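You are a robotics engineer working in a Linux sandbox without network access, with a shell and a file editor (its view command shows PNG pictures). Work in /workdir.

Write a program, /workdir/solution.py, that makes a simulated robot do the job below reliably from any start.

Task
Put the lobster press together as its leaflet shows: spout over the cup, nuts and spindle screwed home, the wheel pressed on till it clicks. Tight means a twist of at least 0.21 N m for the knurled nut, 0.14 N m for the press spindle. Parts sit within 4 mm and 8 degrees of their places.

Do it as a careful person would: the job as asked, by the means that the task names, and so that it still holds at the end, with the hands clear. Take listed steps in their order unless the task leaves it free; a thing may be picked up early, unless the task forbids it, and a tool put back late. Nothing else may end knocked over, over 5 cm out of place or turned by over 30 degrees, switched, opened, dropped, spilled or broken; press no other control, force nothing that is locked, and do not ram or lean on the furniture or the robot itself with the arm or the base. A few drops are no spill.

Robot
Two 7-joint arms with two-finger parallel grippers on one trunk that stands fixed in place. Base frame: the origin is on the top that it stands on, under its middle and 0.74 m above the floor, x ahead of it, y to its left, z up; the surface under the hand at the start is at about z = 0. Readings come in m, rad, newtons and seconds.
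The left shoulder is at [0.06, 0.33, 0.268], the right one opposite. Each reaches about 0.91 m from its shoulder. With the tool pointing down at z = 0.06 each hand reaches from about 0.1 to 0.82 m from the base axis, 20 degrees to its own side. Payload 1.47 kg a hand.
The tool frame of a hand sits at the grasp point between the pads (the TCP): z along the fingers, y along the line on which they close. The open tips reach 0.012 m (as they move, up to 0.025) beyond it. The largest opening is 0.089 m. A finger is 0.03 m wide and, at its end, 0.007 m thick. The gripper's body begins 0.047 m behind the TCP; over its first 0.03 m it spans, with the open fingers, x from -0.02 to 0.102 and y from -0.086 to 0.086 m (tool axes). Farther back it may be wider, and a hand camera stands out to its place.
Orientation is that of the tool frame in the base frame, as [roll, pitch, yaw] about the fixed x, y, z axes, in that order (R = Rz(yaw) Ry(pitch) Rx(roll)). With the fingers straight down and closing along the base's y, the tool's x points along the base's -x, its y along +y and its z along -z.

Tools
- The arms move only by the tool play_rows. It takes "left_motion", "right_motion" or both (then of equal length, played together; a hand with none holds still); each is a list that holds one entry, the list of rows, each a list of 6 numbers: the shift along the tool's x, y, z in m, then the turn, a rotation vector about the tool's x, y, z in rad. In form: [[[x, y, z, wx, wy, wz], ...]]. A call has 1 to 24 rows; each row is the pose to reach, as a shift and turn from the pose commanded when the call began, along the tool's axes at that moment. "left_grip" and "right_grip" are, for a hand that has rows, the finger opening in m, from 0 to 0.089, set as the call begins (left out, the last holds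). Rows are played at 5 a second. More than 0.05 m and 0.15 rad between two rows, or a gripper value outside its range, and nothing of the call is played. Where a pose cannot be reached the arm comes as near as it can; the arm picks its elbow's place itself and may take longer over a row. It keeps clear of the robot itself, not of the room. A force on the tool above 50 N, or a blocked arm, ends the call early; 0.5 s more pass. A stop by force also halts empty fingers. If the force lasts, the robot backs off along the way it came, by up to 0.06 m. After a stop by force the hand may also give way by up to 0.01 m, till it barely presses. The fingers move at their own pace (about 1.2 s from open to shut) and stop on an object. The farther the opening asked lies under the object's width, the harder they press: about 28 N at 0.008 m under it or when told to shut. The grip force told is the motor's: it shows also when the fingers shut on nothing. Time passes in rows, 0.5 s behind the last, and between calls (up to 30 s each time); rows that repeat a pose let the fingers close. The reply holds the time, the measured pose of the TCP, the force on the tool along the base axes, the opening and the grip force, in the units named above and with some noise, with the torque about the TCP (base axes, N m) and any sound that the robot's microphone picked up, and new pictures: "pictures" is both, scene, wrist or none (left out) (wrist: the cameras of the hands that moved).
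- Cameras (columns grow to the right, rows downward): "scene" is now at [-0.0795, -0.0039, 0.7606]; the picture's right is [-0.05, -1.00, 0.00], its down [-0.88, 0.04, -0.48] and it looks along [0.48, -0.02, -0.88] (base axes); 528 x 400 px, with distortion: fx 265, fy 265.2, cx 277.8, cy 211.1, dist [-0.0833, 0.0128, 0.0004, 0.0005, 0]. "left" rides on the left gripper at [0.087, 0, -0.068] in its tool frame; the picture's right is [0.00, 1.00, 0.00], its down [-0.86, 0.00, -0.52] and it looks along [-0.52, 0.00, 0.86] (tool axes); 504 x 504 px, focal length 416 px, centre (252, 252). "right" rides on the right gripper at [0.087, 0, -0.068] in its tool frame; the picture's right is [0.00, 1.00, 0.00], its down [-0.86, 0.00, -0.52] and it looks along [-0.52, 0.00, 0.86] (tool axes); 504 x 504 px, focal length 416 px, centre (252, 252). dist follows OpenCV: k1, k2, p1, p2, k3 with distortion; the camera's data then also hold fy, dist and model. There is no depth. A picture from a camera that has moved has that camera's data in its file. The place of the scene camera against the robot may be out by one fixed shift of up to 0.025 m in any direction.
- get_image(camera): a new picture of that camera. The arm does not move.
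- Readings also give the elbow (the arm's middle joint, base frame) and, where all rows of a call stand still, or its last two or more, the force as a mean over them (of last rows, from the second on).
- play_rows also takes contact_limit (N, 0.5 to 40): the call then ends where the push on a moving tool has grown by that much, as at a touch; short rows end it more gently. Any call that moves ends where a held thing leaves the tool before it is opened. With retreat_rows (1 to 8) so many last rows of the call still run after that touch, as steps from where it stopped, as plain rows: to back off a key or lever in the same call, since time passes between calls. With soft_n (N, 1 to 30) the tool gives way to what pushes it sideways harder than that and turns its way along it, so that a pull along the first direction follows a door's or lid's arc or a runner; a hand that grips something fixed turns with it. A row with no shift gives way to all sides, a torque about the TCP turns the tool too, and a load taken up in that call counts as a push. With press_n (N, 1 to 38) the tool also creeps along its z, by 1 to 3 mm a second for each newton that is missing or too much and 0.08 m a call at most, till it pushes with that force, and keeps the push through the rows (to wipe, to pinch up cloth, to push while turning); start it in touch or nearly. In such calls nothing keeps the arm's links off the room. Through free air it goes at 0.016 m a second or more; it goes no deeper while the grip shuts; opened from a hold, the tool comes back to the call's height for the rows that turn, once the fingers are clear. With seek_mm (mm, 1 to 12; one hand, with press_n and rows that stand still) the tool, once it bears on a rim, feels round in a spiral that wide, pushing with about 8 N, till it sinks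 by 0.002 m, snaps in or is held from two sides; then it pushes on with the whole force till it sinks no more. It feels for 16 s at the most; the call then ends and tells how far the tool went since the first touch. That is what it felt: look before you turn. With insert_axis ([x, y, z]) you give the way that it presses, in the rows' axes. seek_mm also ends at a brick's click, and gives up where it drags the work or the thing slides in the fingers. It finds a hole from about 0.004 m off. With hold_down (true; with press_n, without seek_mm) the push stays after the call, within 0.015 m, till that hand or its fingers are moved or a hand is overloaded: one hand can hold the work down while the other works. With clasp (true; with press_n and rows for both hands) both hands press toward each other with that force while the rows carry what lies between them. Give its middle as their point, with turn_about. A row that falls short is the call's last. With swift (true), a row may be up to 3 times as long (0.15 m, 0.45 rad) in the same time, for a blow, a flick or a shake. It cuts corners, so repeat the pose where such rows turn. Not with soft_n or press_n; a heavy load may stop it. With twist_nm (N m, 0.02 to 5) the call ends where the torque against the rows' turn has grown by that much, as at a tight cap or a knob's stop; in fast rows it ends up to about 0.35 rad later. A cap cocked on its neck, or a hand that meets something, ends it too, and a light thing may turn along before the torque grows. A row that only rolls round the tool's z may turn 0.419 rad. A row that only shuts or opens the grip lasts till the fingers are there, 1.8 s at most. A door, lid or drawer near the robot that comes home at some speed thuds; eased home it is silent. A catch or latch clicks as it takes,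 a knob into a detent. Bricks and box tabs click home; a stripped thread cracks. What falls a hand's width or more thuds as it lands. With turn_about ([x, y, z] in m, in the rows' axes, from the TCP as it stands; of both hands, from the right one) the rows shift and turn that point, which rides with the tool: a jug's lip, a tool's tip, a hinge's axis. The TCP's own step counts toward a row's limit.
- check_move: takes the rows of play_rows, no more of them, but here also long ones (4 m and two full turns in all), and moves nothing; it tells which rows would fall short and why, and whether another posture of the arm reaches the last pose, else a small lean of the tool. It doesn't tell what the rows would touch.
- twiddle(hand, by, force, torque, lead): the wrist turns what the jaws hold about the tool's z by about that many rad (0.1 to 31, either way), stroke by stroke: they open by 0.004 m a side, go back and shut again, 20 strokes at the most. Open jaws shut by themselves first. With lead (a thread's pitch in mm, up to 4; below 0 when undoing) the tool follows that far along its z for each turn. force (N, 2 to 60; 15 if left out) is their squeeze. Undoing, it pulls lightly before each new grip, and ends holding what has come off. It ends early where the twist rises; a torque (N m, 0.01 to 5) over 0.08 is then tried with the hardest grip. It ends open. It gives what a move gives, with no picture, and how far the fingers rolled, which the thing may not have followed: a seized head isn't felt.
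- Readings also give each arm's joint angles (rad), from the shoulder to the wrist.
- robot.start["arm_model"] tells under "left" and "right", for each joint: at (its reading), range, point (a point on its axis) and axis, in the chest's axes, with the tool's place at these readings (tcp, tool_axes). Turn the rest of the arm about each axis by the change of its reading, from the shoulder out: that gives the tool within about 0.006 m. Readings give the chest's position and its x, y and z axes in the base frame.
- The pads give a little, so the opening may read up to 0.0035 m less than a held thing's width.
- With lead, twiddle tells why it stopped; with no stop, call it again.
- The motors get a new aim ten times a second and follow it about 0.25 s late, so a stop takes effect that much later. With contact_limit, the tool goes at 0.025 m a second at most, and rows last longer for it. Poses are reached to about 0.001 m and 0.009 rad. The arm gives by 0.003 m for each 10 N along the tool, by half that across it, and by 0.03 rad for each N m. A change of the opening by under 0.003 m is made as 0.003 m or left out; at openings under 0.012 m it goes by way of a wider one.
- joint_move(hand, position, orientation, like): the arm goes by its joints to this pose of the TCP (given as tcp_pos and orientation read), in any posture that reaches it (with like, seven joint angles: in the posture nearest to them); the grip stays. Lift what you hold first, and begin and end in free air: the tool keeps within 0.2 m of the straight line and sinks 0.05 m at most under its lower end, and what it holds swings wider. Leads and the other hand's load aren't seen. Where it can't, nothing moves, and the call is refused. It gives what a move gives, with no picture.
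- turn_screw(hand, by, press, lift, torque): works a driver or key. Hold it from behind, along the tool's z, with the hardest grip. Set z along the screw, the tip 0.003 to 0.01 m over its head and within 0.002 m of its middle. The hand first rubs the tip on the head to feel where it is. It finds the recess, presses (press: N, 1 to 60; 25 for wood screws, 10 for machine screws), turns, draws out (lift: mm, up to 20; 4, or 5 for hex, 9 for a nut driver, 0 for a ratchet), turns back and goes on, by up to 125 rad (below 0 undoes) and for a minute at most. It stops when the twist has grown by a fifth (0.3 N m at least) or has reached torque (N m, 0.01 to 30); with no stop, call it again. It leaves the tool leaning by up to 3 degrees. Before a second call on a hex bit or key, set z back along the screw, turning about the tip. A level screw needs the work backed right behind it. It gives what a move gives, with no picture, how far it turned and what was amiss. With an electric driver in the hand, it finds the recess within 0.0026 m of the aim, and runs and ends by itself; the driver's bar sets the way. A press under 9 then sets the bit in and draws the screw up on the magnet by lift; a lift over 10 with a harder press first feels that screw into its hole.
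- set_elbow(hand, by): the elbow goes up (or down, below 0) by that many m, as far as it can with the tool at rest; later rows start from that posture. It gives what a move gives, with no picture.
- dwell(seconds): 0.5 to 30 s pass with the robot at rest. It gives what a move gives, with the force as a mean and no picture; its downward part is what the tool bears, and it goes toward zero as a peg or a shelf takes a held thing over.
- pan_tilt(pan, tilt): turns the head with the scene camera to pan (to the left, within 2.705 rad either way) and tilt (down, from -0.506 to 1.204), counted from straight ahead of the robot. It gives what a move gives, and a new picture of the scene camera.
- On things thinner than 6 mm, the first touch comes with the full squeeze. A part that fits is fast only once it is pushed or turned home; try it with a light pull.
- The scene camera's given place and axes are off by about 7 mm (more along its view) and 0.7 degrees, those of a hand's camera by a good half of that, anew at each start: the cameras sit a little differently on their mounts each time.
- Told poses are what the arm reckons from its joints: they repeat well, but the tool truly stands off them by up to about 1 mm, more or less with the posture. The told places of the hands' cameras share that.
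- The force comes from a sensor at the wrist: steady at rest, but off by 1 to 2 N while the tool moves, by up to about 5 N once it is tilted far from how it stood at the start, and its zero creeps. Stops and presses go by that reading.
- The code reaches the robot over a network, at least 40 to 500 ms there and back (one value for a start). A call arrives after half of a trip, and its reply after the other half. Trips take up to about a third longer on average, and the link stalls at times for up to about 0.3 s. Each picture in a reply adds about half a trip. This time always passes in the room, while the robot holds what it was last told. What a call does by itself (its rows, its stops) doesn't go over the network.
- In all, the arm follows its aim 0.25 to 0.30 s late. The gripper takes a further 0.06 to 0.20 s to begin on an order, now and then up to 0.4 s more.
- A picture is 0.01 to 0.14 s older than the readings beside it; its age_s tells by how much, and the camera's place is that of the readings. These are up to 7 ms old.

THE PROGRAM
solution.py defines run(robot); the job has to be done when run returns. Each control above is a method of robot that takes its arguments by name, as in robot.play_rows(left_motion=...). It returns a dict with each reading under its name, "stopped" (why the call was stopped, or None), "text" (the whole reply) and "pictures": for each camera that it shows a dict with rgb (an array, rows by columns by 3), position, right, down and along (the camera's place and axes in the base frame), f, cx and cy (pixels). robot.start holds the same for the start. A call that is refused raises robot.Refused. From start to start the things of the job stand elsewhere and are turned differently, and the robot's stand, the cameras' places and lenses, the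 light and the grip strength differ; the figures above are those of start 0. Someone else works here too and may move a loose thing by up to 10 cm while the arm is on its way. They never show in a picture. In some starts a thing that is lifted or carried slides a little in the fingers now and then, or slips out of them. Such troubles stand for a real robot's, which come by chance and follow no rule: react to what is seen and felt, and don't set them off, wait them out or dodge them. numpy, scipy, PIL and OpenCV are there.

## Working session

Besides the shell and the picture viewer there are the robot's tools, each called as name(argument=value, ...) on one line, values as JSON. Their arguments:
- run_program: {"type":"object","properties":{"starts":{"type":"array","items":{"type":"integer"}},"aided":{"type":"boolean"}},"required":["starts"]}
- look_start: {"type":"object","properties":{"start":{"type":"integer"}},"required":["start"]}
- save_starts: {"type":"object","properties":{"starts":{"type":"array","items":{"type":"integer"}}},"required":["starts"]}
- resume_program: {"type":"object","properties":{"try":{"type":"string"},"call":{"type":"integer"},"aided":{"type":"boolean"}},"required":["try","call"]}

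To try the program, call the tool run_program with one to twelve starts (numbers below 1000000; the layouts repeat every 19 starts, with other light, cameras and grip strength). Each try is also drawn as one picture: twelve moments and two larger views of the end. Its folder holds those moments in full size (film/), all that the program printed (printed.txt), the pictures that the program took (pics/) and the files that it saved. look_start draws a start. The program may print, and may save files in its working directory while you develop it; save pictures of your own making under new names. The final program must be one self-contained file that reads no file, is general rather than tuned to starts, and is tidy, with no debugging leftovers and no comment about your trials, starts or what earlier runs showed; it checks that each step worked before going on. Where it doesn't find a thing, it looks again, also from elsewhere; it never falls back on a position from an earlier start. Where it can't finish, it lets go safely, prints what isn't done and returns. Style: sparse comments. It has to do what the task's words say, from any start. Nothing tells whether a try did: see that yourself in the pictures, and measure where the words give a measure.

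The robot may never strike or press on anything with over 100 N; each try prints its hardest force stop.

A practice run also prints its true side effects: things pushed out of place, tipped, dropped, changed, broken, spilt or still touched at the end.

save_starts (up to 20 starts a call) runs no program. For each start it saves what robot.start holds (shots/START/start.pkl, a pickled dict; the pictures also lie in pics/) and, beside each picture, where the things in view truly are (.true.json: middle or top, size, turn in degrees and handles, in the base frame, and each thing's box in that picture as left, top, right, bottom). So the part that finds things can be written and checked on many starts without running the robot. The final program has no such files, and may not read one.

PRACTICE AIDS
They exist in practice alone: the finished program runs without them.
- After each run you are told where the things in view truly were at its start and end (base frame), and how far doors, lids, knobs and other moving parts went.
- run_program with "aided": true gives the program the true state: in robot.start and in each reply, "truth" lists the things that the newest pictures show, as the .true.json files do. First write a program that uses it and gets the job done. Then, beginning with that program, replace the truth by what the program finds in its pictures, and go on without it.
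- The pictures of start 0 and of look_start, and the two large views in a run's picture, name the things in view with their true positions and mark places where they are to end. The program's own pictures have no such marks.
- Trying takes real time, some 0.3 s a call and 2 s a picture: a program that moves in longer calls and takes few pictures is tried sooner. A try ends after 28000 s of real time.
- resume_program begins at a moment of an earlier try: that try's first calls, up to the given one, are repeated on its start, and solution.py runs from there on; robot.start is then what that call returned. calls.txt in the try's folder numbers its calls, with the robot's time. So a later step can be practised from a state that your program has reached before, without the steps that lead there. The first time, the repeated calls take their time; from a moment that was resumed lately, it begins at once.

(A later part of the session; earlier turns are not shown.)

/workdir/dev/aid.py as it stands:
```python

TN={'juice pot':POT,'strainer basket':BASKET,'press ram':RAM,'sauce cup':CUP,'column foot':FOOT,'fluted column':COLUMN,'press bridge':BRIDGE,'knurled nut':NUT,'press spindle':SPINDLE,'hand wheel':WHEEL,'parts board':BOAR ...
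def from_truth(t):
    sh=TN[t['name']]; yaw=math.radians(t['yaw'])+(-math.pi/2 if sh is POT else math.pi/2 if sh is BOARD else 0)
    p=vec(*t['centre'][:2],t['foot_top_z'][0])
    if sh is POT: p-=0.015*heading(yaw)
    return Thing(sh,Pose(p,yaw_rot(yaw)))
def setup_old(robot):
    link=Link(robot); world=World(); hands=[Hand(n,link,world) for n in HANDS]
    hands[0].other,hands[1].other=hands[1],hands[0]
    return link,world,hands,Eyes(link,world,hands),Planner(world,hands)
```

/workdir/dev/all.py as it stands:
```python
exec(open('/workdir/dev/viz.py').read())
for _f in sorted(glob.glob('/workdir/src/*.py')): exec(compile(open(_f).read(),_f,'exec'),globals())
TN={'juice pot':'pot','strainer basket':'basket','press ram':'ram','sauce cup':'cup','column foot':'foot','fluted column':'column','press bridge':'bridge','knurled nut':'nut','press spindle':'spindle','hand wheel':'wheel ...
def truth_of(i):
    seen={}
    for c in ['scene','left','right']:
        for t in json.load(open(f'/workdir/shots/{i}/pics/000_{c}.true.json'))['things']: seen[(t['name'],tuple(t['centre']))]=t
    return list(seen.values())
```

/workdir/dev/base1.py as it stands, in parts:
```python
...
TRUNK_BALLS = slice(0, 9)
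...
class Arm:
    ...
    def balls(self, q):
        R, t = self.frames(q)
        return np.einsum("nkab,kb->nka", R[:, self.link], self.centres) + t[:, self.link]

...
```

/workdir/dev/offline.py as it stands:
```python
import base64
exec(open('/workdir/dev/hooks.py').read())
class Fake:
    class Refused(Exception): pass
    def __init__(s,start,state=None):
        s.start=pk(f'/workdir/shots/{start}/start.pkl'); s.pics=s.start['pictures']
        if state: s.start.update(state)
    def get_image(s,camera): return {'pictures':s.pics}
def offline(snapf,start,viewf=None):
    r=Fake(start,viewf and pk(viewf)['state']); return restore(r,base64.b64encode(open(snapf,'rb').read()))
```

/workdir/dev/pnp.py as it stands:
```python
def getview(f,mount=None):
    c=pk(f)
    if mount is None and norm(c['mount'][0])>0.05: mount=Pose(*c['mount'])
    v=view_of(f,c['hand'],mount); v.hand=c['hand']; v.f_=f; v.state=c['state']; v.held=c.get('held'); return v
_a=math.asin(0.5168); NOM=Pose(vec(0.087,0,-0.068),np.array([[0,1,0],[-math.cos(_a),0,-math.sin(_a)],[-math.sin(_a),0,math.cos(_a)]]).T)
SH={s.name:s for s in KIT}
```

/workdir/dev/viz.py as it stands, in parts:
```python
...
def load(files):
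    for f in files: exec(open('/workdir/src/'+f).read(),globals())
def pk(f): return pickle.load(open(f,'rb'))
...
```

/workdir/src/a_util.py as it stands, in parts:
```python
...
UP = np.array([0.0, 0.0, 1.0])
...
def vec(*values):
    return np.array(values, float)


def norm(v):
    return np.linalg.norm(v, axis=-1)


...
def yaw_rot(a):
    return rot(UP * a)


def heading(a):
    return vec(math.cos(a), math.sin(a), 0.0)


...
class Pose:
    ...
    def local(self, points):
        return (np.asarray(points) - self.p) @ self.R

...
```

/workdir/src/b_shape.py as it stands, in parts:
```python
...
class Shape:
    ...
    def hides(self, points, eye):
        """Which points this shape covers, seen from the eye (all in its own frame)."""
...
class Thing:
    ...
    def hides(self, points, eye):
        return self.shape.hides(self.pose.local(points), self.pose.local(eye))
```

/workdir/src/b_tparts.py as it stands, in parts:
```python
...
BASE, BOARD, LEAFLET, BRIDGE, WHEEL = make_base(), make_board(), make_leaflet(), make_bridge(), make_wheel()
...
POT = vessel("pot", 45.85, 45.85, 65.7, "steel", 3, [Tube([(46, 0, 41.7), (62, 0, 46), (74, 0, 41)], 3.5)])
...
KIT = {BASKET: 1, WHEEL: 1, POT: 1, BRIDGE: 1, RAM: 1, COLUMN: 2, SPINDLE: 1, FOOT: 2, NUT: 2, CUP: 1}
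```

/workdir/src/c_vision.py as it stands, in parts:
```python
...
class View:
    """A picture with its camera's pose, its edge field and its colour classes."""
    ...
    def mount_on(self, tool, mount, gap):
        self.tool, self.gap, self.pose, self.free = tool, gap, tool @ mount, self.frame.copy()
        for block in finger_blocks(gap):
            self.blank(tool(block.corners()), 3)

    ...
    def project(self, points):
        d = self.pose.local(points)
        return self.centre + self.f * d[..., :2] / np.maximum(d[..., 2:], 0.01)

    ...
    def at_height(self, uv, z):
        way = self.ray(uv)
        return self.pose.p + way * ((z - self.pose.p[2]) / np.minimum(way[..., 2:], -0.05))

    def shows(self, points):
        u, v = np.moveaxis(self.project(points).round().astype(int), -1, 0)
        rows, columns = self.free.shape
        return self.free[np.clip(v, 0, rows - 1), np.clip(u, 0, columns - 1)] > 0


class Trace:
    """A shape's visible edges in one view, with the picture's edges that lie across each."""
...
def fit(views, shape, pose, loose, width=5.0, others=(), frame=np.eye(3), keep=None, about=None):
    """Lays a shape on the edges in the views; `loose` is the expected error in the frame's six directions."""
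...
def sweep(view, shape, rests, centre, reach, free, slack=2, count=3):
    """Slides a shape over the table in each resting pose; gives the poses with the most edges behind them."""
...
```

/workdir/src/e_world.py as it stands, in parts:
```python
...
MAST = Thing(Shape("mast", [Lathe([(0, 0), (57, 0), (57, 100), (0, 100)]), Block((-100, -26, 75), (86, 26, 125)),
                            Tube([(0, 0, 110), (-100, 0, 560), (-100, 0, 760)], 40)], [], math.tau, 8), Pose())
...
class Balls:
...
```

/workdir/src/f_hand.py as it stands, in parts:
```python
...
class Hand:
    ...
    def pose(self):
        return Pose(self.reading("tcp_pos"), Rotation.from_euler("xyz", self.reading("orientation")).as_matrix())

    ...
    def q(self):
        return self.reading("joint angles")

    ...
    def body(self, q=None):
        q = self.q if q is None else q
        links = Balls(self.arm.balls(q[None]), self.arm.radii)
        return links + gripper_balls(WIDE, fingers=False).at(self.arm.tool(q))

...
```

run_program(starts=[24,25,28,31,32,35], aided=true)

```text
start 24: the program ran to its end; ended at 92 s after 36 calls; force stops 0; side effects: none; picture: runs/017_start24/film.png
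truly, at the start (base frame, m): juice pot middle [0.429, -0.01, 0.033], turned -72.0 degrees; strainer basket middle [0.348, 0.153, 0.041], turned 45.0 degrees; press ram middle [0.231, -0.111, 0.049], turned -124.0 degrees; sauce cup middle [0.175, -0.019, 0.016], turned 162.0 degrees; column foot middle [0.454, -0.343, 0.013], turned 122.0 degrees; fluted column middle [0.461, -0.393, 0.058], turned -93.0 degrees; fluted column middle [0.458, -0.453, 0.058], turned -93.0 degrees; knurled nut middle [0.213, -0.322, 0.013], turned 156.0 degrees; knurled nut middle [0.299, -0.503, 0.021], turned -53.0 degrees; press spindle middle [0.224, -0.202, 0.029], turned 144.0 degrees; hand wheel middle [0.49, -0.577, 0.02], turned -115.0 degrees; lobster press leaflet middle [0.621, -0.156, 0.133], turned -90.0 degrees; parts board middle [0.377, -0.469, 0.019], turned -93.0 degrees
truly, at the end (base frame, m): juice pot middle [0.429, -0.01, 0.033], turned -72.0 degrees; strainer basket middle [0.348, 0.153, 0.041], turned 45.0 degrees; press ram middle [0.231, -0.111, 0.049], turned -124.0 degrees; sauce cup middle [0.175, -0.019, 0.016], turned 162.0 degrees; column foot middle [0.454, -0.343, 0.013], turned 122.0 degrees; fluted column middle [0.461, -0.393, 0.058], turned -93.0 degrees; column foot middle [0.26, -0.656, 0.009], turned -148.0 degrees; fluted column middle [0.458, -0.453, 0.058], turned -93.0 degrees; press bridge middle [0.166, -0.518, 0.009], turned -92.0 degrees; knurled nut middle [0.213, -0.322, 0.013], turned 156.0 degrees; knurled nut middle [0.299, -0.503, 0.021], turned -53.0 degrees; press spindle middle [0.224, -0.202, 0.029], turned 144.0 degrees; hand wheel middle [0.49, -0.577, 0.02], turned -115.0 degrees; parts board middle [0.377, -0.469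, 0.019], turned -93.0 degrees; spinach layer middle [0.314, 0.54, 0.013], turned -90.0 degrees
right [0.3866, -0.1956, 0.0004] 0.0004 3
left [0.3859, -0.1953, -0.001] 0.0001 3
8 right 6.7868 12 86.4 6.0915

start 25: the program ran to its end; ended at 100 s after 38 calls; force stops 0; side effects: none; picture: runs/017_start25/film.png
truly, at the start (base frame, m): juice pot middle [0.428, 0.181, 0.033], turned 95.0 degrees; strainer basket middle [0.503, 0.389, 0.041], turned -150.0 degrees; press ram middle [0.246, 0.208, 0.049], turned -46.0 degrees; sauce cup middle [0.157, -0.034, 0.016], turned 68.0 degrees; column foot middle [0.148, 0.08, 0.009], turned -90.0 degrees; fluted column middle [0.446, -0.178, 0.058], turned -90.0 degrees; column foot middle [0.45, -0.125, 0.009], turned 167.0 degrees; fluted column middle [0.446, -0.238, 0.058], turned -90.0 degrees; press bridge middle [0.218, -0.305, 0.014], turned 64.0 degrees; knurled nut middle [0.297, -0.443, 0.013], turned -123.0 degrees; knurled nut middle [0.172, -0.153, 0.013], turned 13.0 degrees; press spindle middle [0.224, 0.107, 0.029], turned -147.0 degrees; hand wheel middle [0.418, -0.313, 0.022], turned -90.0 degrees; lobster press leaflet middle [0.616, -0.002, 0.133], turned -92.0 degrees; parts board middle [0.366, -0.258, 0.019], turned -90.0 degrees
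truly, at the end (base frame, m): juice pot middle [0.428, 0.181, 0.033], turned 95.0 degrees; strainer basket middle [0.503, 0.389, 0.041], turned -150.0 degrees; press ram middle [0.246, 0.208, 0.049], turned -46.0 degrees; sauce cup middle [0.157, -0.034, 0.016], turned 68.0 degrees; column foot middle [0.148, 0.08, 0.009], turned -90.0 degrees; fluted column middle [0.446, -0.178, 0.058], turned -90.0 degrees; column foot middle [0.45, -0.125, 0.009], turned 167.0 degrees; fluted column middle [0.446, -0.238, 0.058], turned -90.0 degrees; press bridge middle [0.218, -0.305, 0.014], turned 64.0 degrees; knurled nut middle [0.297, -0.443, 0.013], turned -123.0 degrees; knurled nut middle [0.172, -0.153, 0.013], turned 13.0 degrees; press spindle middle [0.224, 0.107, 0.029], turned -147.0 degrees; hand wheel middle [0.418, -0.313, 0.022], turned -90.0 degrees; parts board middle [0.366, -0.258, 0.019], turned -90.0 degrees
right [0.3861, 0.0042, 0.0005] -0.0001 3
left [0.3862, 0.0034, 0.0001] -0.0017 3
8 right 3.2181 18 94.0 6.2633

start 28: the program ran to its end; ended at 188 s after 57 calls; force stops 0; side effects: none; picture: runs/017_start28/film.png
truly, at the start (base frame, m): juice pot middle [0.372, 0.355, 0.033], turned -131.0 degrees; strainer basket middle [0.233, 0.303, 0.041], turned 0.0 degrees; press ram middle [0.062, 0.111, 0.049], turned 147.0 degrees; sauce cup middle [0.225, 0.215, 0.016], turned -134.0 degrees; fluted column middle [0.346, -0.128, 0.058], turned -90.0 degrees; column foot middle [0.364, -0.021, 0.009], turned -105.0 degrees; fluted column middle [0.346, -0.188, 0.058], turned -90.0 degrees; press bridge middle [0.186, -0.185, 0.017], turned -69.0 degrees; knurled nut middle [0.152, 0.07, 0.013], turned 91.0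 degrees; knurled nut middle [0.102, -0.112, 0.013], turned 58.0 degrees; press spindle middle [0.047, -0.22, 0.029], turned 160.0 degrees; hand wheel middle [0.495, -0.302, 0.014], turned 106.0 degrees; lobster press leaflet middle [0.521, 0.013, 0.133], turned -92.0 degrees; parts board middle [0.266, -0.208, 0.019], turned -90.0 degrees
truly, at the end (base frame, m): juice pot middle [0.372, 0.355, 0.033], turned -131.0 degrees; strainer basket middle [0.233, 0.303, 0.041], turned 0.0 degrees; press ram middle [0.062, 0.111, 0.049], turned 147.0 degrees; sauce cup middle [0.225, 0.215, 0.016], turned -134.0 degrees; column foot middle [0.086, -0.009, 0.009], turned -91.0 degrees; fluted column middle [0.346, -0.128, 0.058], turned -90.0 degrees; column foot middle [0.364, -0.021, 0.009], turned -105.0 degrees; fluted column middle [0.346, -0.188, 0.058], turned -90.0 degrees; press bridge middle [0.186, -0.185, 0.017], turned -69.0 degrees; knurled nut middle [0.152, 0.07, 0.013], turned 91.0 degrees; knurled nut middle [0.102, -0.112, 0.013], turned 58.0 degrees; press spindle middle [0.047, -0.22, 0.029], turned 160.0 degrees; hand wheel middle [0.495, -0.302, 0.014], turned 106.0 degrees
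right [0.2858, 0.0546, -0.0001] 0.0001 3
left [0.2859, 0.0539, -0.0004] -0.0001 3
  call 22 joint_move t 62.0 None
  call 33 joint_move t 95.1 None
8 left 4.1362 17 183.6 18.0029

start 31: the program ran to its end; ended at 134 s after 44 calls; force stops 0; side effects: none; picture: runs/017_start31/film.png
truly, at the start (base frame, m): juice pot middle [0.281, 0.189, 0.033], turned 90.0 degrees; strainer basket middle [0.403, 0.323, 0.041], turned -60.0 degrees; press ram middle [0.201, 0.344, 0.049], turned -96.0 degrees; sauce cup middle [0.06, 0.182, 0.016], turned -81.0 degrees; column foot middle [0.269, -0.309, 0.017], turned 3.0 degrees; fluted column middle [0.335, -0.17, 0.058], turned -90.0 degrees; column foot middle [0.25, -0.45, 0.009], turned 104.0 degrees; fluted column middle [0.335, -0.23, 0.058], turned -90.0 degrees; press bridge middle [0.169, -0.25, 0.017], turned -90.0 degrees; knurled nut middle [0.226, -0.22, 0.021], turned -138.0 degrees; knurled nut middle [0.058, -0.215, 0.013], turned 136.0 degrees; press spindle middle [0.392, -0.005, 0.029], turned 153.0 degrees; hand wheel middle [0.375, -0.332, 0.02], turned 71.0 degrees; lobster press leaflet middle [0.529, -0.028, 0.133], turned -89.0 degrees; parts board middle [0.255, -0.25, 0.019], turned -90.0 degrees
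truly, at the end (base frame, m): juice pot middle [0.281, 0.189, 0.033], turned 90.0 degrees; strainer basket middle [0.403, 0.323, 0.041], turned -60.0 degrees; press ram middle [0.201, 0.344, 0.049], turned -96.0 degrees; sauce cup middle [0.06, 0.182, 0.016], turned -81.0 degrees; column foot middle [0.269, -0.309, 0.017], turned 3.0 degrees; fluted column middle [0.335, -0.17, 0.058], turned -90.0 degrees; column foot middle [0.25, -0.45, 0.009], turned 104.0 degrees; fluted column middle [0.335, -0.23, 0.058], turned -90.0 degrees; press bridge middle [0.169, -0.25, 0.017], turned -90.0 degrees; knurled nut middle [0.226, -0.22, 0.021], turned -138.0 degrees; knurled nut middle [0.058, -0.215, 0.013], turned 136.0 degrees; press spindle middle [0.392, -0.005, 0.029], turned 153.0 degrees; hand wheel middle [0.375, -0.332, 0.02], turned 71.0 degrees
right [0.2859, 0.0041, 0.0006] 0.0008 3
left [0.2862, 0.0028, 0.0006] -0.0002 3
  call 27 joint_move t 81.5 None
8 right 4.1077 2 130.0 15.975

start 32: the program ran to its end; ended at 131 s after 44 calls; force stops 0; side effects: none; picture: runs/017_start32/film.png
truly, at the start (base frame, m): juice pot middle [0.452, 0.332, 0.033], turned 3.0 degrees; strainer basket middle [0.179, 0.466, 0.041], turned 109.0 degrees; press ram middle [0.179, 0.101, 0.049], turned 26.0 degrees; sauce cup middle [0.352, 0.331, 0.016], turned 131.0 degrees; column foot middle [0.641, -0.192, 0.009], turned -103.0 degrees; fluted column middle [0.446, -0.078, 0.058], turned -90.0 degrees; column foot middle [0.164, 0.009, 0.009], turned -22.0 degrees; fluted column middle [0.446, -0.138, 0.058], turned -90.0 degrees; press bridge middle [0.33, -0.328, 0.009], turned -14.0 degrees; knurled nut middle [0.354, -0.02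, 0.013], turned 19.0 degrees; knurled nut middle [0.156, -0.101, 0.013], turned -73.0 degrees; press spindle middle [0.456, 0.126, 0.029], turned -15.0 degrees; hand wheel middle [0.418, -0.213, 0.022], turned -90.0 degrees; parts board middle [0.366, -0.158, 0.019], turned -90.0 degrees; lobster press leaflet middle [0.62, 0.101, 0.133], turned -91.0 degrees
truly, at the end (base frame, m): juice pot middle [0.452, 0.332, 0.033], turned 3.0 degrees; strainer basket middle [0.179, 0.466, 0.041], turned 109.0 degrees; press ram middle [0.179, 0.101, 0.049], turned 26.0 degrees; sauce cup middle [0.352, 0.331, 0.016], turned 131.0 degrees; column foot middle [0.641, -0.192, 0.009], turned -103.0 degrees; fluted column middle [0.446, -0.078, 0.058], turned -90.0 degrees; column foot middle [0.164, 0.009, 0.009], turned -22.0 degrees; fluted column middle [0.446, -0.138, 0.058], turned -90.0 degrees; press bridge middle [0.33, -0.328, 0.009], turned -14.0 degrees; knurled nut middle [0.354, -0.02, 0.013], turned 19.0 degrees; knurled nut middle [0.156, -0.101, 0.013], turned -73.0 degrees; press spindle middle [0.456, 0.126, 0.029], turned -15.0 degrees; hand wheel middle [0.418, -0.213, 0.022], turned -90.0 degrees
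right [0.3865, 0.1042, -0.0001] -0.0012 3
left [0.3858, 0.1039, 0.0007] 0.0011 3
  call 40 joint_move t 120.8 None
8 right 6.7306 14 125.7 8.3892

start 35: the program ran to its end; ended at 104 s after 42 calls; force stops 0; side effects: none; picture: runs/017_start35/film.png
truly, at the start (base frame, m): juice pot middle [0.365, 0.155, 0.033], turned -70.0 degrees; strainer basket middle [0.292, 0.348, 0.041], turned -56.0 degrees; press ram middle [0.226, 0.108, 0.049], turned -165.0 degrees; sauce cup middle [0.076, 0.111, 0.016], turned -125.0 degrees; column foot middle [0.416, -0.032, 0.009], turned -5.0 degrees; fluted column middle [0.419, -0.278, 0.058], turned -89.0 degrees; column foot middle [0.445, -0.38, 0.017], turned -96.0 degrees; fluted column middle [0.42, -0.338, 0.058], turned -89.0 degrees; press bridge middle [0.179, -0.42, 0.014], turned 6.0 degrees; knurled nut middle [0.329, -0.181, 0.013], turned 24.0 degrees; knurled nut middle [0.267, -0.197, 0.013], turned -111.0 degrees; press spindle middle [0.497, -0.279, 0.029], turned 100.0 degrees; hand wheel middle [0.082, -0.176, 0.014], turned 83.0 degrees; lobster press leaflet middle [0.573, -0.031, 0.133], turned -90.0 degrees; parts board middle [0.34, -0.359, 0.019], turned -89.0 degrees
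truly, at the end (base frame, m): juice pot middle [0.365, 0.155, 0.033], turned -70.0 degrees; strainer basket middle [0.292, 0.348, 0.041], turned -56.0 degrees; press ram middle [0.226, 0.108, 0.049], turned -165.0 degrees; sauce cup middle [0.076, 0.111, 0.016], turned -125.0 degrees; column foot middle [0.416, -0.032, 0.009], turned -5.0 degrees; fluted column middle [0.419, -0.278, 0.058], turned -89.0 degrees; column foot middle [0.445, -0.38, 0.017], turned -96.0 degrees; fluted column middle [0.42, -0.338, 0.058], turned -89.0 degrees; press bridge middle [0.179, -0.42, 0.014], turned 6.0 degrees; knurled nut middle [0.329, -0.181, 0.013], turned 24.0 degrees; knurled nut middle [0.267, -0.197, 0.013], turned -111.0 degrees; press spindle middle [0.497, -0.279, 0.029], turned 100.0 degrees; hand wheel middle [0.082, -0.176, 0.014], turned 83.0 degrees; parts board middle [0.34, -0.359, 0.019], turned -89.0 degrees
right [0.3359, -0.0458, 0.0002] 0.0001 3
left [0.3358, -0.0459, -0.0004] 0.0006 3
8 right 4.1228 2 100.5 6.1003
```

```bash
cd /workdir && cat > dev/data.py <<'E'
exec(open('/workdir/dev/all.py').read()); exec(open('/workdir/dev/pnp.py').read()); exec(open('/workdir/dev/offline.py').read()); exec(open('/workdir/dev/aid.py').read())
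def dataset(run,snapf=None):
    """job (restored), views, truth dicts"""
    d=f'/workdir/runs/{run}'; n=int(run.split('start')[1])
    job,more=offline(snapf or sorted(glob.glob(d+'/s*.pkl'))[0],n%19); views=[]; truth={}
    H={h.name:h for h in job.hands}
    for f in sorted(glob.glob(d+'/v*.pkl')):
        c=pk(f); h=H[c['hand']]; job.link.state.update(c['state']); job.link.state['pictures']={h.name:c}
        v=View(c,h.pose@h.mount); v.mount_on(h.pose,h.mount,h.gap); v.hand=h.name; v.n=int(f[-7:-4]); v.state=c['state']; v.held=c.get('held'); v.truth=c.get('truth')
        v.robot=h.other.body()+Balls(h.arm.balls(h.q[None])[:,TRUNK_BALLS],h.arm.radii[TRUNK_BALLS]); views.append(v)
        for t in c.get('truth') or []:
            if t['name'] in TN: truth[(t['name'],tuple(t['centre']))]=t
    return job,views,list(truth.values())
def tcentre(t):
    p=vec(*t['centre'])
    if TN[t['name']] is POT: p-=0.015*heading(math.radians(t['yaw'])-math.pi/2)
    return p
SURVEYS=['016_start1','016_start2']+[f'017_start{i}' for i in (24,25,28,31,32,35)]
E
cat > tmp/t3.py <<'E'
exec(open('dev/data.py').read())
import collections
S=collections.defaultdict(list); R=collections.defaultdict(list)
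for run in SURVEYS:
    job,views,truth=dataset(run); w=job.world
    T=[from_truth(t) for t in truth if t['tilt']==0]
    for v in views[::2]:
        for t in T+[w.base]:
            if not v.shows(t.middle) or norm(t.middle-v.pose.p)>0.6: continue
            skin=t.pose(t.shape.skin); k=slice(None,None,max(1,len(skin)//200)); skin=skin[k]; stuff=t.shape.skin_stuff[k]
            ok=v.shows(skin)
            for o in T+[w.base,w.leaflet,MAST,v.robot]: ok[ok]=~o.hides(skin[ok],v.pose.p)
            u,vv=v.project(skin).round().astype(int).T
            for s in set(stuff):
                m=ok&(stuff==s)
                if m.sum()>8: S[(t.shape.name,s)].append([np.median(x[vv[m],u[m]]) for x in (v.light,v.yellow,v.red)])
for k,a in sorted(S.items()):
    a=np.array(a); print(k,len(a),*[np.percentile(a[:,i],[0,5,50,95,100]).round(2 if i else 0) for i in range(3)])
E
time python tmp/t3.py
```

```text
('base', np.str_('brass')) 24 [46. 51. 64. 77. 77.] [0.56 0.56 0.64 0.72 0.74] [0.22 0.22 0.24 0.25 0.25]
('base', np.str_('dark')) 24 [ 46.  53.  88. 137. 163.] [-0.01  0.    0.02  0.07  0.1 ] [0.01 0.01 0.03 0.11 0.12]
('base', np.str_('steel')) 24 [29. 30. 58. 80. 84.] [0.03 0.05 0.09 0.27 0.28] [0.04 0.07 0.14 0.3  0.32]
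('basket', np.str_('copper')) 15 [ 51.  52.  59.  97. 101.] [0.32 0.32 0.41 0.55 0.59] [0.43 0.43 0.47 0.63 0.68]
('board', np.str_('wood')) 13 [ 71.  78. 101. 119. 122.] [0.23 0.24 0.31 0.34 0.34] [0.18 0.19 0.21 0.23 0.23]
('bridge', np.str_('steel')) 9 [ 39.  50.  88. 111. 118.] [0.   0.01 0.03 0.43 0.46] [-0.01 -0.    0.01  0.25  0.26]
('column', np.str_('steel')) 43 [52. 55. 75. 91. 96.] [0.16 0.2  0.34 0.38 0.39] [0.12 0.15 0.21 0.24 0.24]
('cup', np.str_('steel')) 17 [ 70.  77.  97. 134. 171.] [0.02 0.02 0.04 0.05 0.06] [-0.    0.    0.02  0.02  0.02]
('foot', np.str_('brass')) 35 [ 53.  62.  82. 140. 196.] [0.22 0.36 0.65 0.79 0.86] [0.02 0.12 0.21 0.25 0.3 ]
('nut', np.str_('brass')) 36 [ 49.  51.  80.  99. 103.] [0.37 0.39 0.58 0.87 0.88] [0.15 0.16 0.19 0.25 0.27]
('pot', np.str_('steel')) 28 [ 72.  78. 103. 194. 205.] [-0.02 -0.01  0.01  0.03  0.03] [-0.04 -0.03 -0.01  0.01  0.01]
('ram', np.str_('steel')) 21 [115. 117. 154. 171. 194.] [-0.03 -0.02 -0.    0.02  0.03] [-0.02 -0.02 -0.01  0.    0.  ]
('spindle', np.str_('brass')) 20 [ 56.  62.  87. 188. 197.] [0.23 0.32 0.58 0.77 0.82] [0.04 0.04 0.19 0.23 0.23]
('spindle', np.str_('steel')) 20 [ 53.  58.  76. 142. 188.] [0.01 0.01 0.21 0.64 0.68] [0.   0.   0.05 0.2  0.21]
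('wheel', np.str_('brass')) 5 [40. 45. 65. 80. 81.] [0.5  0.5  0.7  0.89 0.92] [0.16 0.16 0.22 0.27 0.27]
('wheel', np.str_('dark')) 5 [34. 38. 63. 74. 76.] [0.02 0.02 0.11 0.21 0.22] [0.14 0.15 0.2  0.24 0.25]
real	0m7.035s
user	0m7.084s
sys	0m0.120s
```

```bash
cd /workdir && cat > tmp/t4.py <<'E'
exec(open('dev/data.py').read())
import collections
def upright(shape):
    n={POT:12,BRIDGE:40,WHEEL:4,BOARD:1}.get(shape,1)
    return [Pose(UP*0.004,yaw_rot(shape.period*i/n)) for i in range(n)]
def tints(v,t):
    skin=t.pose(t.shape.skin); k=slice(None,None,max(1,len(skin)//150)); skin=skin[k]; stuff=t.shape.skin_stuff[k]
    ok=v.shows(skin); ok[ok]=~t.hides(skin[ok],v.pose.p)
    if (stuff=='brass').any(): ok&=stuff=='brass'
    if not ok.any(): return 0,0
    u,vv=v.project(skin[ok]).round().astype(int).T
    return ((v.yellow[vv,u]-v.red[vv,u]>0.2)).mean(),(v.red[vv,u]>0.33).mean()
rows=[]; tm=collections.Counter()
for run in SURVEYS[int(sys.argv[1])::2]:
    job,views,truth=dataset(run); w=job.world
    T=[from_truth(t) for t in truth]
    for v in views:
        centre=v.at_height(v.centre-[0,30],0)
        for shape in KIT:
            t0=time.process_time()
            H=sweep(v,shape,upright(shape),centre,0.3,v.free,count=4); t1=time.process_time(); tm[shape.name]+=t1-t0
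            hit=set()
            for h in H:
                if h.score<0.2: continue
                f=fit([v],shape,h.pose,vec(.004,.004,.002,.01,.01,.06) if shape not in(WHEEL,BRIDGE) else vec(.005,.005,.003,.1,.05,.1),3,[v.robot,w.base,w.leaflet],frame=h.pose.R)
                near=min(truth,key=lambda t:norm(tcentre(t)-f.middle)+(TN[t['name']] is BOARD)); d=norm(tcentre(near)-f.middle)
                ok=TN[near['name']] is shape and d<0.012
                if ok: hit.add(id(near))
                rows.append((run,v.n,shape.name,ok,h.score,f.score,f.seen,*tints(v,f),TN[near['name']].name if d<0.05 else '-',near['tilt'],w.base.pose.local(f.pose.p)))
            tm['fit']+=time.process_time()-t1; tm['n']+=0.1
            for t,th in zip(truth,T):
                if th.shape is shape and id(t) not in hit and norm(th.middle-v.pose.p)<0.55:
                    tr=Trace(v,shape,th.pose,2,[v.robot,w.base,w.leaflet,MAST]+[o for o in T if o is not th])
                    if len(tr.points)>0.8*tr.total: rows.append((run,v.n,shape.name,None,0,0,0,0,0,'',t['tilt'],w.base.pose.local(th.pose.p)))
pickle.dump(rows,open(f'tmp/rows{sys.argv[1]}.pkl','wb')); print(tm)
E
(python tmp/t4.py 0 & python tmp/t4.py 1; wait); cat > tmp/t5.py <<'E'
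import pickle,numpy as np
R=pickle.load(open('tmp/rows0.pkl','rb'))+pickle.load(open('tmp/rows1.pkl','rb'))
for n in dict.fromkeys(r[2] for r in R):
    P=np.array([r[4:9] for r in R if r[2]==n and r[3] and r[6]>0.6]); N=[r for r in R if r[2]==n and r[3]==False and r[6]>0.6]; M=[r for r in R if r[2]==n and r[3] is None]
    print(n,len(P),'sweep',np.percentile(P[:,0],[0,10,50]).round(2),'fit',np.percentile(P[:,1],[0,10,50]).round(2),'brass',np.percentile(P[:,3],[0,10,50,100]).round(2),'cop',np.percentile(P[:,4],[0,100]).round(2),'missed',[(r[0][9:],r[1],r[10]) for r in M])
    print('    false',len(N),[(round(r[4],2),round(r[5],2),round(float(r[7]),1),r[9]) for r in sorted(N,key=lambda r:-r[5])[:8]])
E
python tmp/t5.py
```

```text
Counter({'bridge': 160.03937957400004, 'n': 63.000000000000625, 'pot': 46.86359517800021, 'fit': 18.138649492999964, 'wheel': 18.09051783100001, 'basket': 6.6118180180000135, 'cup': 4.778432034999926, 'foot': 4.759415840999848, 'nut': 4.6990519539999935, 'spindle': 4.68461345199995, 'ram': 4.675177956000025, 'column': 4.43585214399996})
Counter({'bridge': 162.591357698, 'n': 63.000000000000625, 'pot': 47.75851969000006, 'wheel': 18.151975835999913, 'fit': 18.01661311400002, 'basket': 6.580409795000105, 'cup': 4.805101556000181, 'nut': 4.780318694000027, 'ram': 4.767041316999948, 'foot': 4.736912446000013, 'spindle': 4.712286734999915, 'column': 4.508505601})
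basket 38 sweep [0.21 0.25 0.53] fit [0.61 0.69 0.77] brass [0. 0. 0. 0.] cop [0.46 0.85] missed []
    false 175 [(0.4, 0.84, 0.2, '-'), (0.34, 0.84, 0.1, '-'), (0.33, 0.83, 0.2, '-'), (0.33, 0.83, 0.2, '-'), (0.37, 0.82, 0.2, '-'), (0.33, 0.82, 0.2, '-'), (0.37, 0.81, 0.2, '-'), (0.37, 0.8, 0.2, '-')]
pot 14 sweep [0.32 0.39 0.48] fit [0.62 0.63 0.69] brass [0. 0. 0. 0.] cop [0. 0.] missed [('1', 7, 0), ('24', 1, 0), ('24', 2, 0), ('24', 4, 0), ('28', 7, 0), ('32', 4, 0), ('32', 11, 0), ('2', 2, 0), ('25', 1, 0), ('25', 2, 0), ('25', 5, 0), ('31', 2, 0), ('31', 6, 0), ('35', 1, 0), ('35', 2, 0), ('35', 6, 0)]
    false 323 [(0.44, 0.81, 0.0, 'pot'), (0.34, 0.8, 0.1, '-'), (0.49, 0.8, 0.0, 'pot'), (0.39, 0.78, 0.3, '-'), (0.36, 0.78, 0.3, '-'), (0.43, 0.77, 0.0, 'pot'), (0.37, 0.77, 0.3, '-'), (0.39, 0.77, 0.3, '-')]
bridge 30 sweep [0.27 0.32 0.42] fit [0.57 0.69 0.79] brass [0.   0.   0.   0.24] cop [0. 0.] missed []
    false 433 [(0.31, 0.74, 0.0, 'bridge'), (0.42, 0.73, 0.0, 'bridge'), (0.34, 0.71, 0.0, '-'), (0.26, 0.71, 0.0, 'bridge'), (0.26, 0.71, 0.0, '-'), (0.33, 0.7, 0.0, '-'), (0.34, 0.7, 0.0, '-'), (0.34, 0.7, 0.0, '-')]
ram 50 sweep [0.27 0.37 0.51] fit [0.64 0.7  0.76] brass [0. 0. 0. 0.] cop [0. 0.] missed []
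    false 29 [(0.22, 0.45, 0.0, 'basket'), (0.33, 0.44, 0.0, 'basket'), (0.21, 0.42, 0.4, 'wheel'), (0.23, 0.4, 0.0, 'column'), (0.2, 0.39, 0.4, 'wheel'), (0.25, 0.38, 0.0, 'basket'), (0.22, 0.38, 0.0, 'basket'), (0.21, 0.37, 0.4, 'wheel')]
column 66 sweep [0.23 0.29 0.4 ] fit [0.46 0.58 0.71] brass [0.   0.   0.02 0.19] cop [0. 0.] missed []
    false 236 [(0.21, 0.56, 0.0, '-'), (0.22, 0.55, 0.0, 'column'), (0.22, 0.55, 0.0, '-'), (0.3, 0.54, 0.6, 'foot'), (0.25, 0.53, 0.0, '-'), (0.38, 0.53, 0.2, '-'), (0.25, 0.53, 0.0, '-'), (0.42, 0.53, 0.4, 'foot')]
spindle 36 sweep [0.39 0.47 0.54] fit [0.58 0.76 0.82] brass [0.48 0.51 0.65 0.85] cop [0.   0.17] missed [('1', 8, 74), ('1', 12, 74), ('1', 13, 74), ('1', 15, 74)]
    false 292 [(0.6, 0.79, 1.0, 'foot'), (0.62, 0.78, 0.9, 'foot'), (0.62, 0.74, 1.0, 'foot'), (0.47, 0.72, 0.3, 'nut'), (0.49, 0.69, 1.0, 'nut'), (0.6, 0.69, 0.9, 'foot'), (0.49, 0.68, 0.3, 'nut'), (0.56, 0.68, 0.5, 'nut')]
foot 82 sweep [0.37 0.5  0.62] fit [0.55 0.74 0.81] brass [0.39 0.51 0.63 0.96] cop [0.  0.5] missed []
    false 283 [(0.6, 0.71, 0.0, 'column'), (0.43, 0.7, 0.0, '-'), (0.58, 0.69, 0.1, 'foot'), (0.62, 0.65, 0.4, 'spindle'), (0.48, 0.64, 0.0, '-'), (0.42, 0.64, 0.1, '-'), (0.44, 0.63, 0.6, 'spindle'), (0.41, 0.63, 0.0, '-')]
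nut 77 sweep [0.33 0.49 0.58] fit [0.39 0.68 0.8 ] brass [0.42 0.5  0.59 1.  ] cop [0.   0.31] missed [('32', 6, 0)]
    false 347 [(0.65, 0.86, 0.6, 'spindle'), (0.69, 0.85, 0.9, 'foot'), (0.67, 0.85, 0.9, 'foot'), (0.61, 0.84, 0.5, 'spindle'), (0.58, 0.83, 0.6, 'spindle'), (0.67, 0.83, 0.6, 'spindle'), (0.6, 0.83, 0.7, 'spindle'), (0.61, 0.83, 0.6, 'spindle')]
cup 37 sweep [0.2  0.4  0.57] fit [0.36 0.65 0.71] brass [0. 0. 0. 0.] cop [0.   0.71] missed []
    false 251 [(0.48, 0.58, 0.1, '-'), (0.4, 0.58, 0.3, '-'), (0.41, 0.57, 0.2, '-'), (0.53, 0.57, 0.3, '-'), (0.43, 0.56, 0.3, '-'), (0.47, 0.56, 0.3, '-'), (0.46, 0.56, 0.3, '-'), (0.42, 0.56, 0.2, '-')]
wheel 25 sweep [0.24 0.3  0.44] fit [0.48 0.61 0.76] brass [0.48 0.67 0.85 1.  ] cop [0.  0.3] missed []
    false 25 [(0.21, 0.57, 0.0, 'basket'), (0.21, 0.5, 0.0, 'basket'), (0.2, 0.48, 0.0, 'basket'), (0.2, 0.38, 0.0, 'basket'), (0.2, 0.36, 0.0, 'basket'), (0.25, 0.35, 0.0, '-'), (0.21, 0.35, 0.0, '-'), (0.22, 0.34, 0.0, 'basket')]
```

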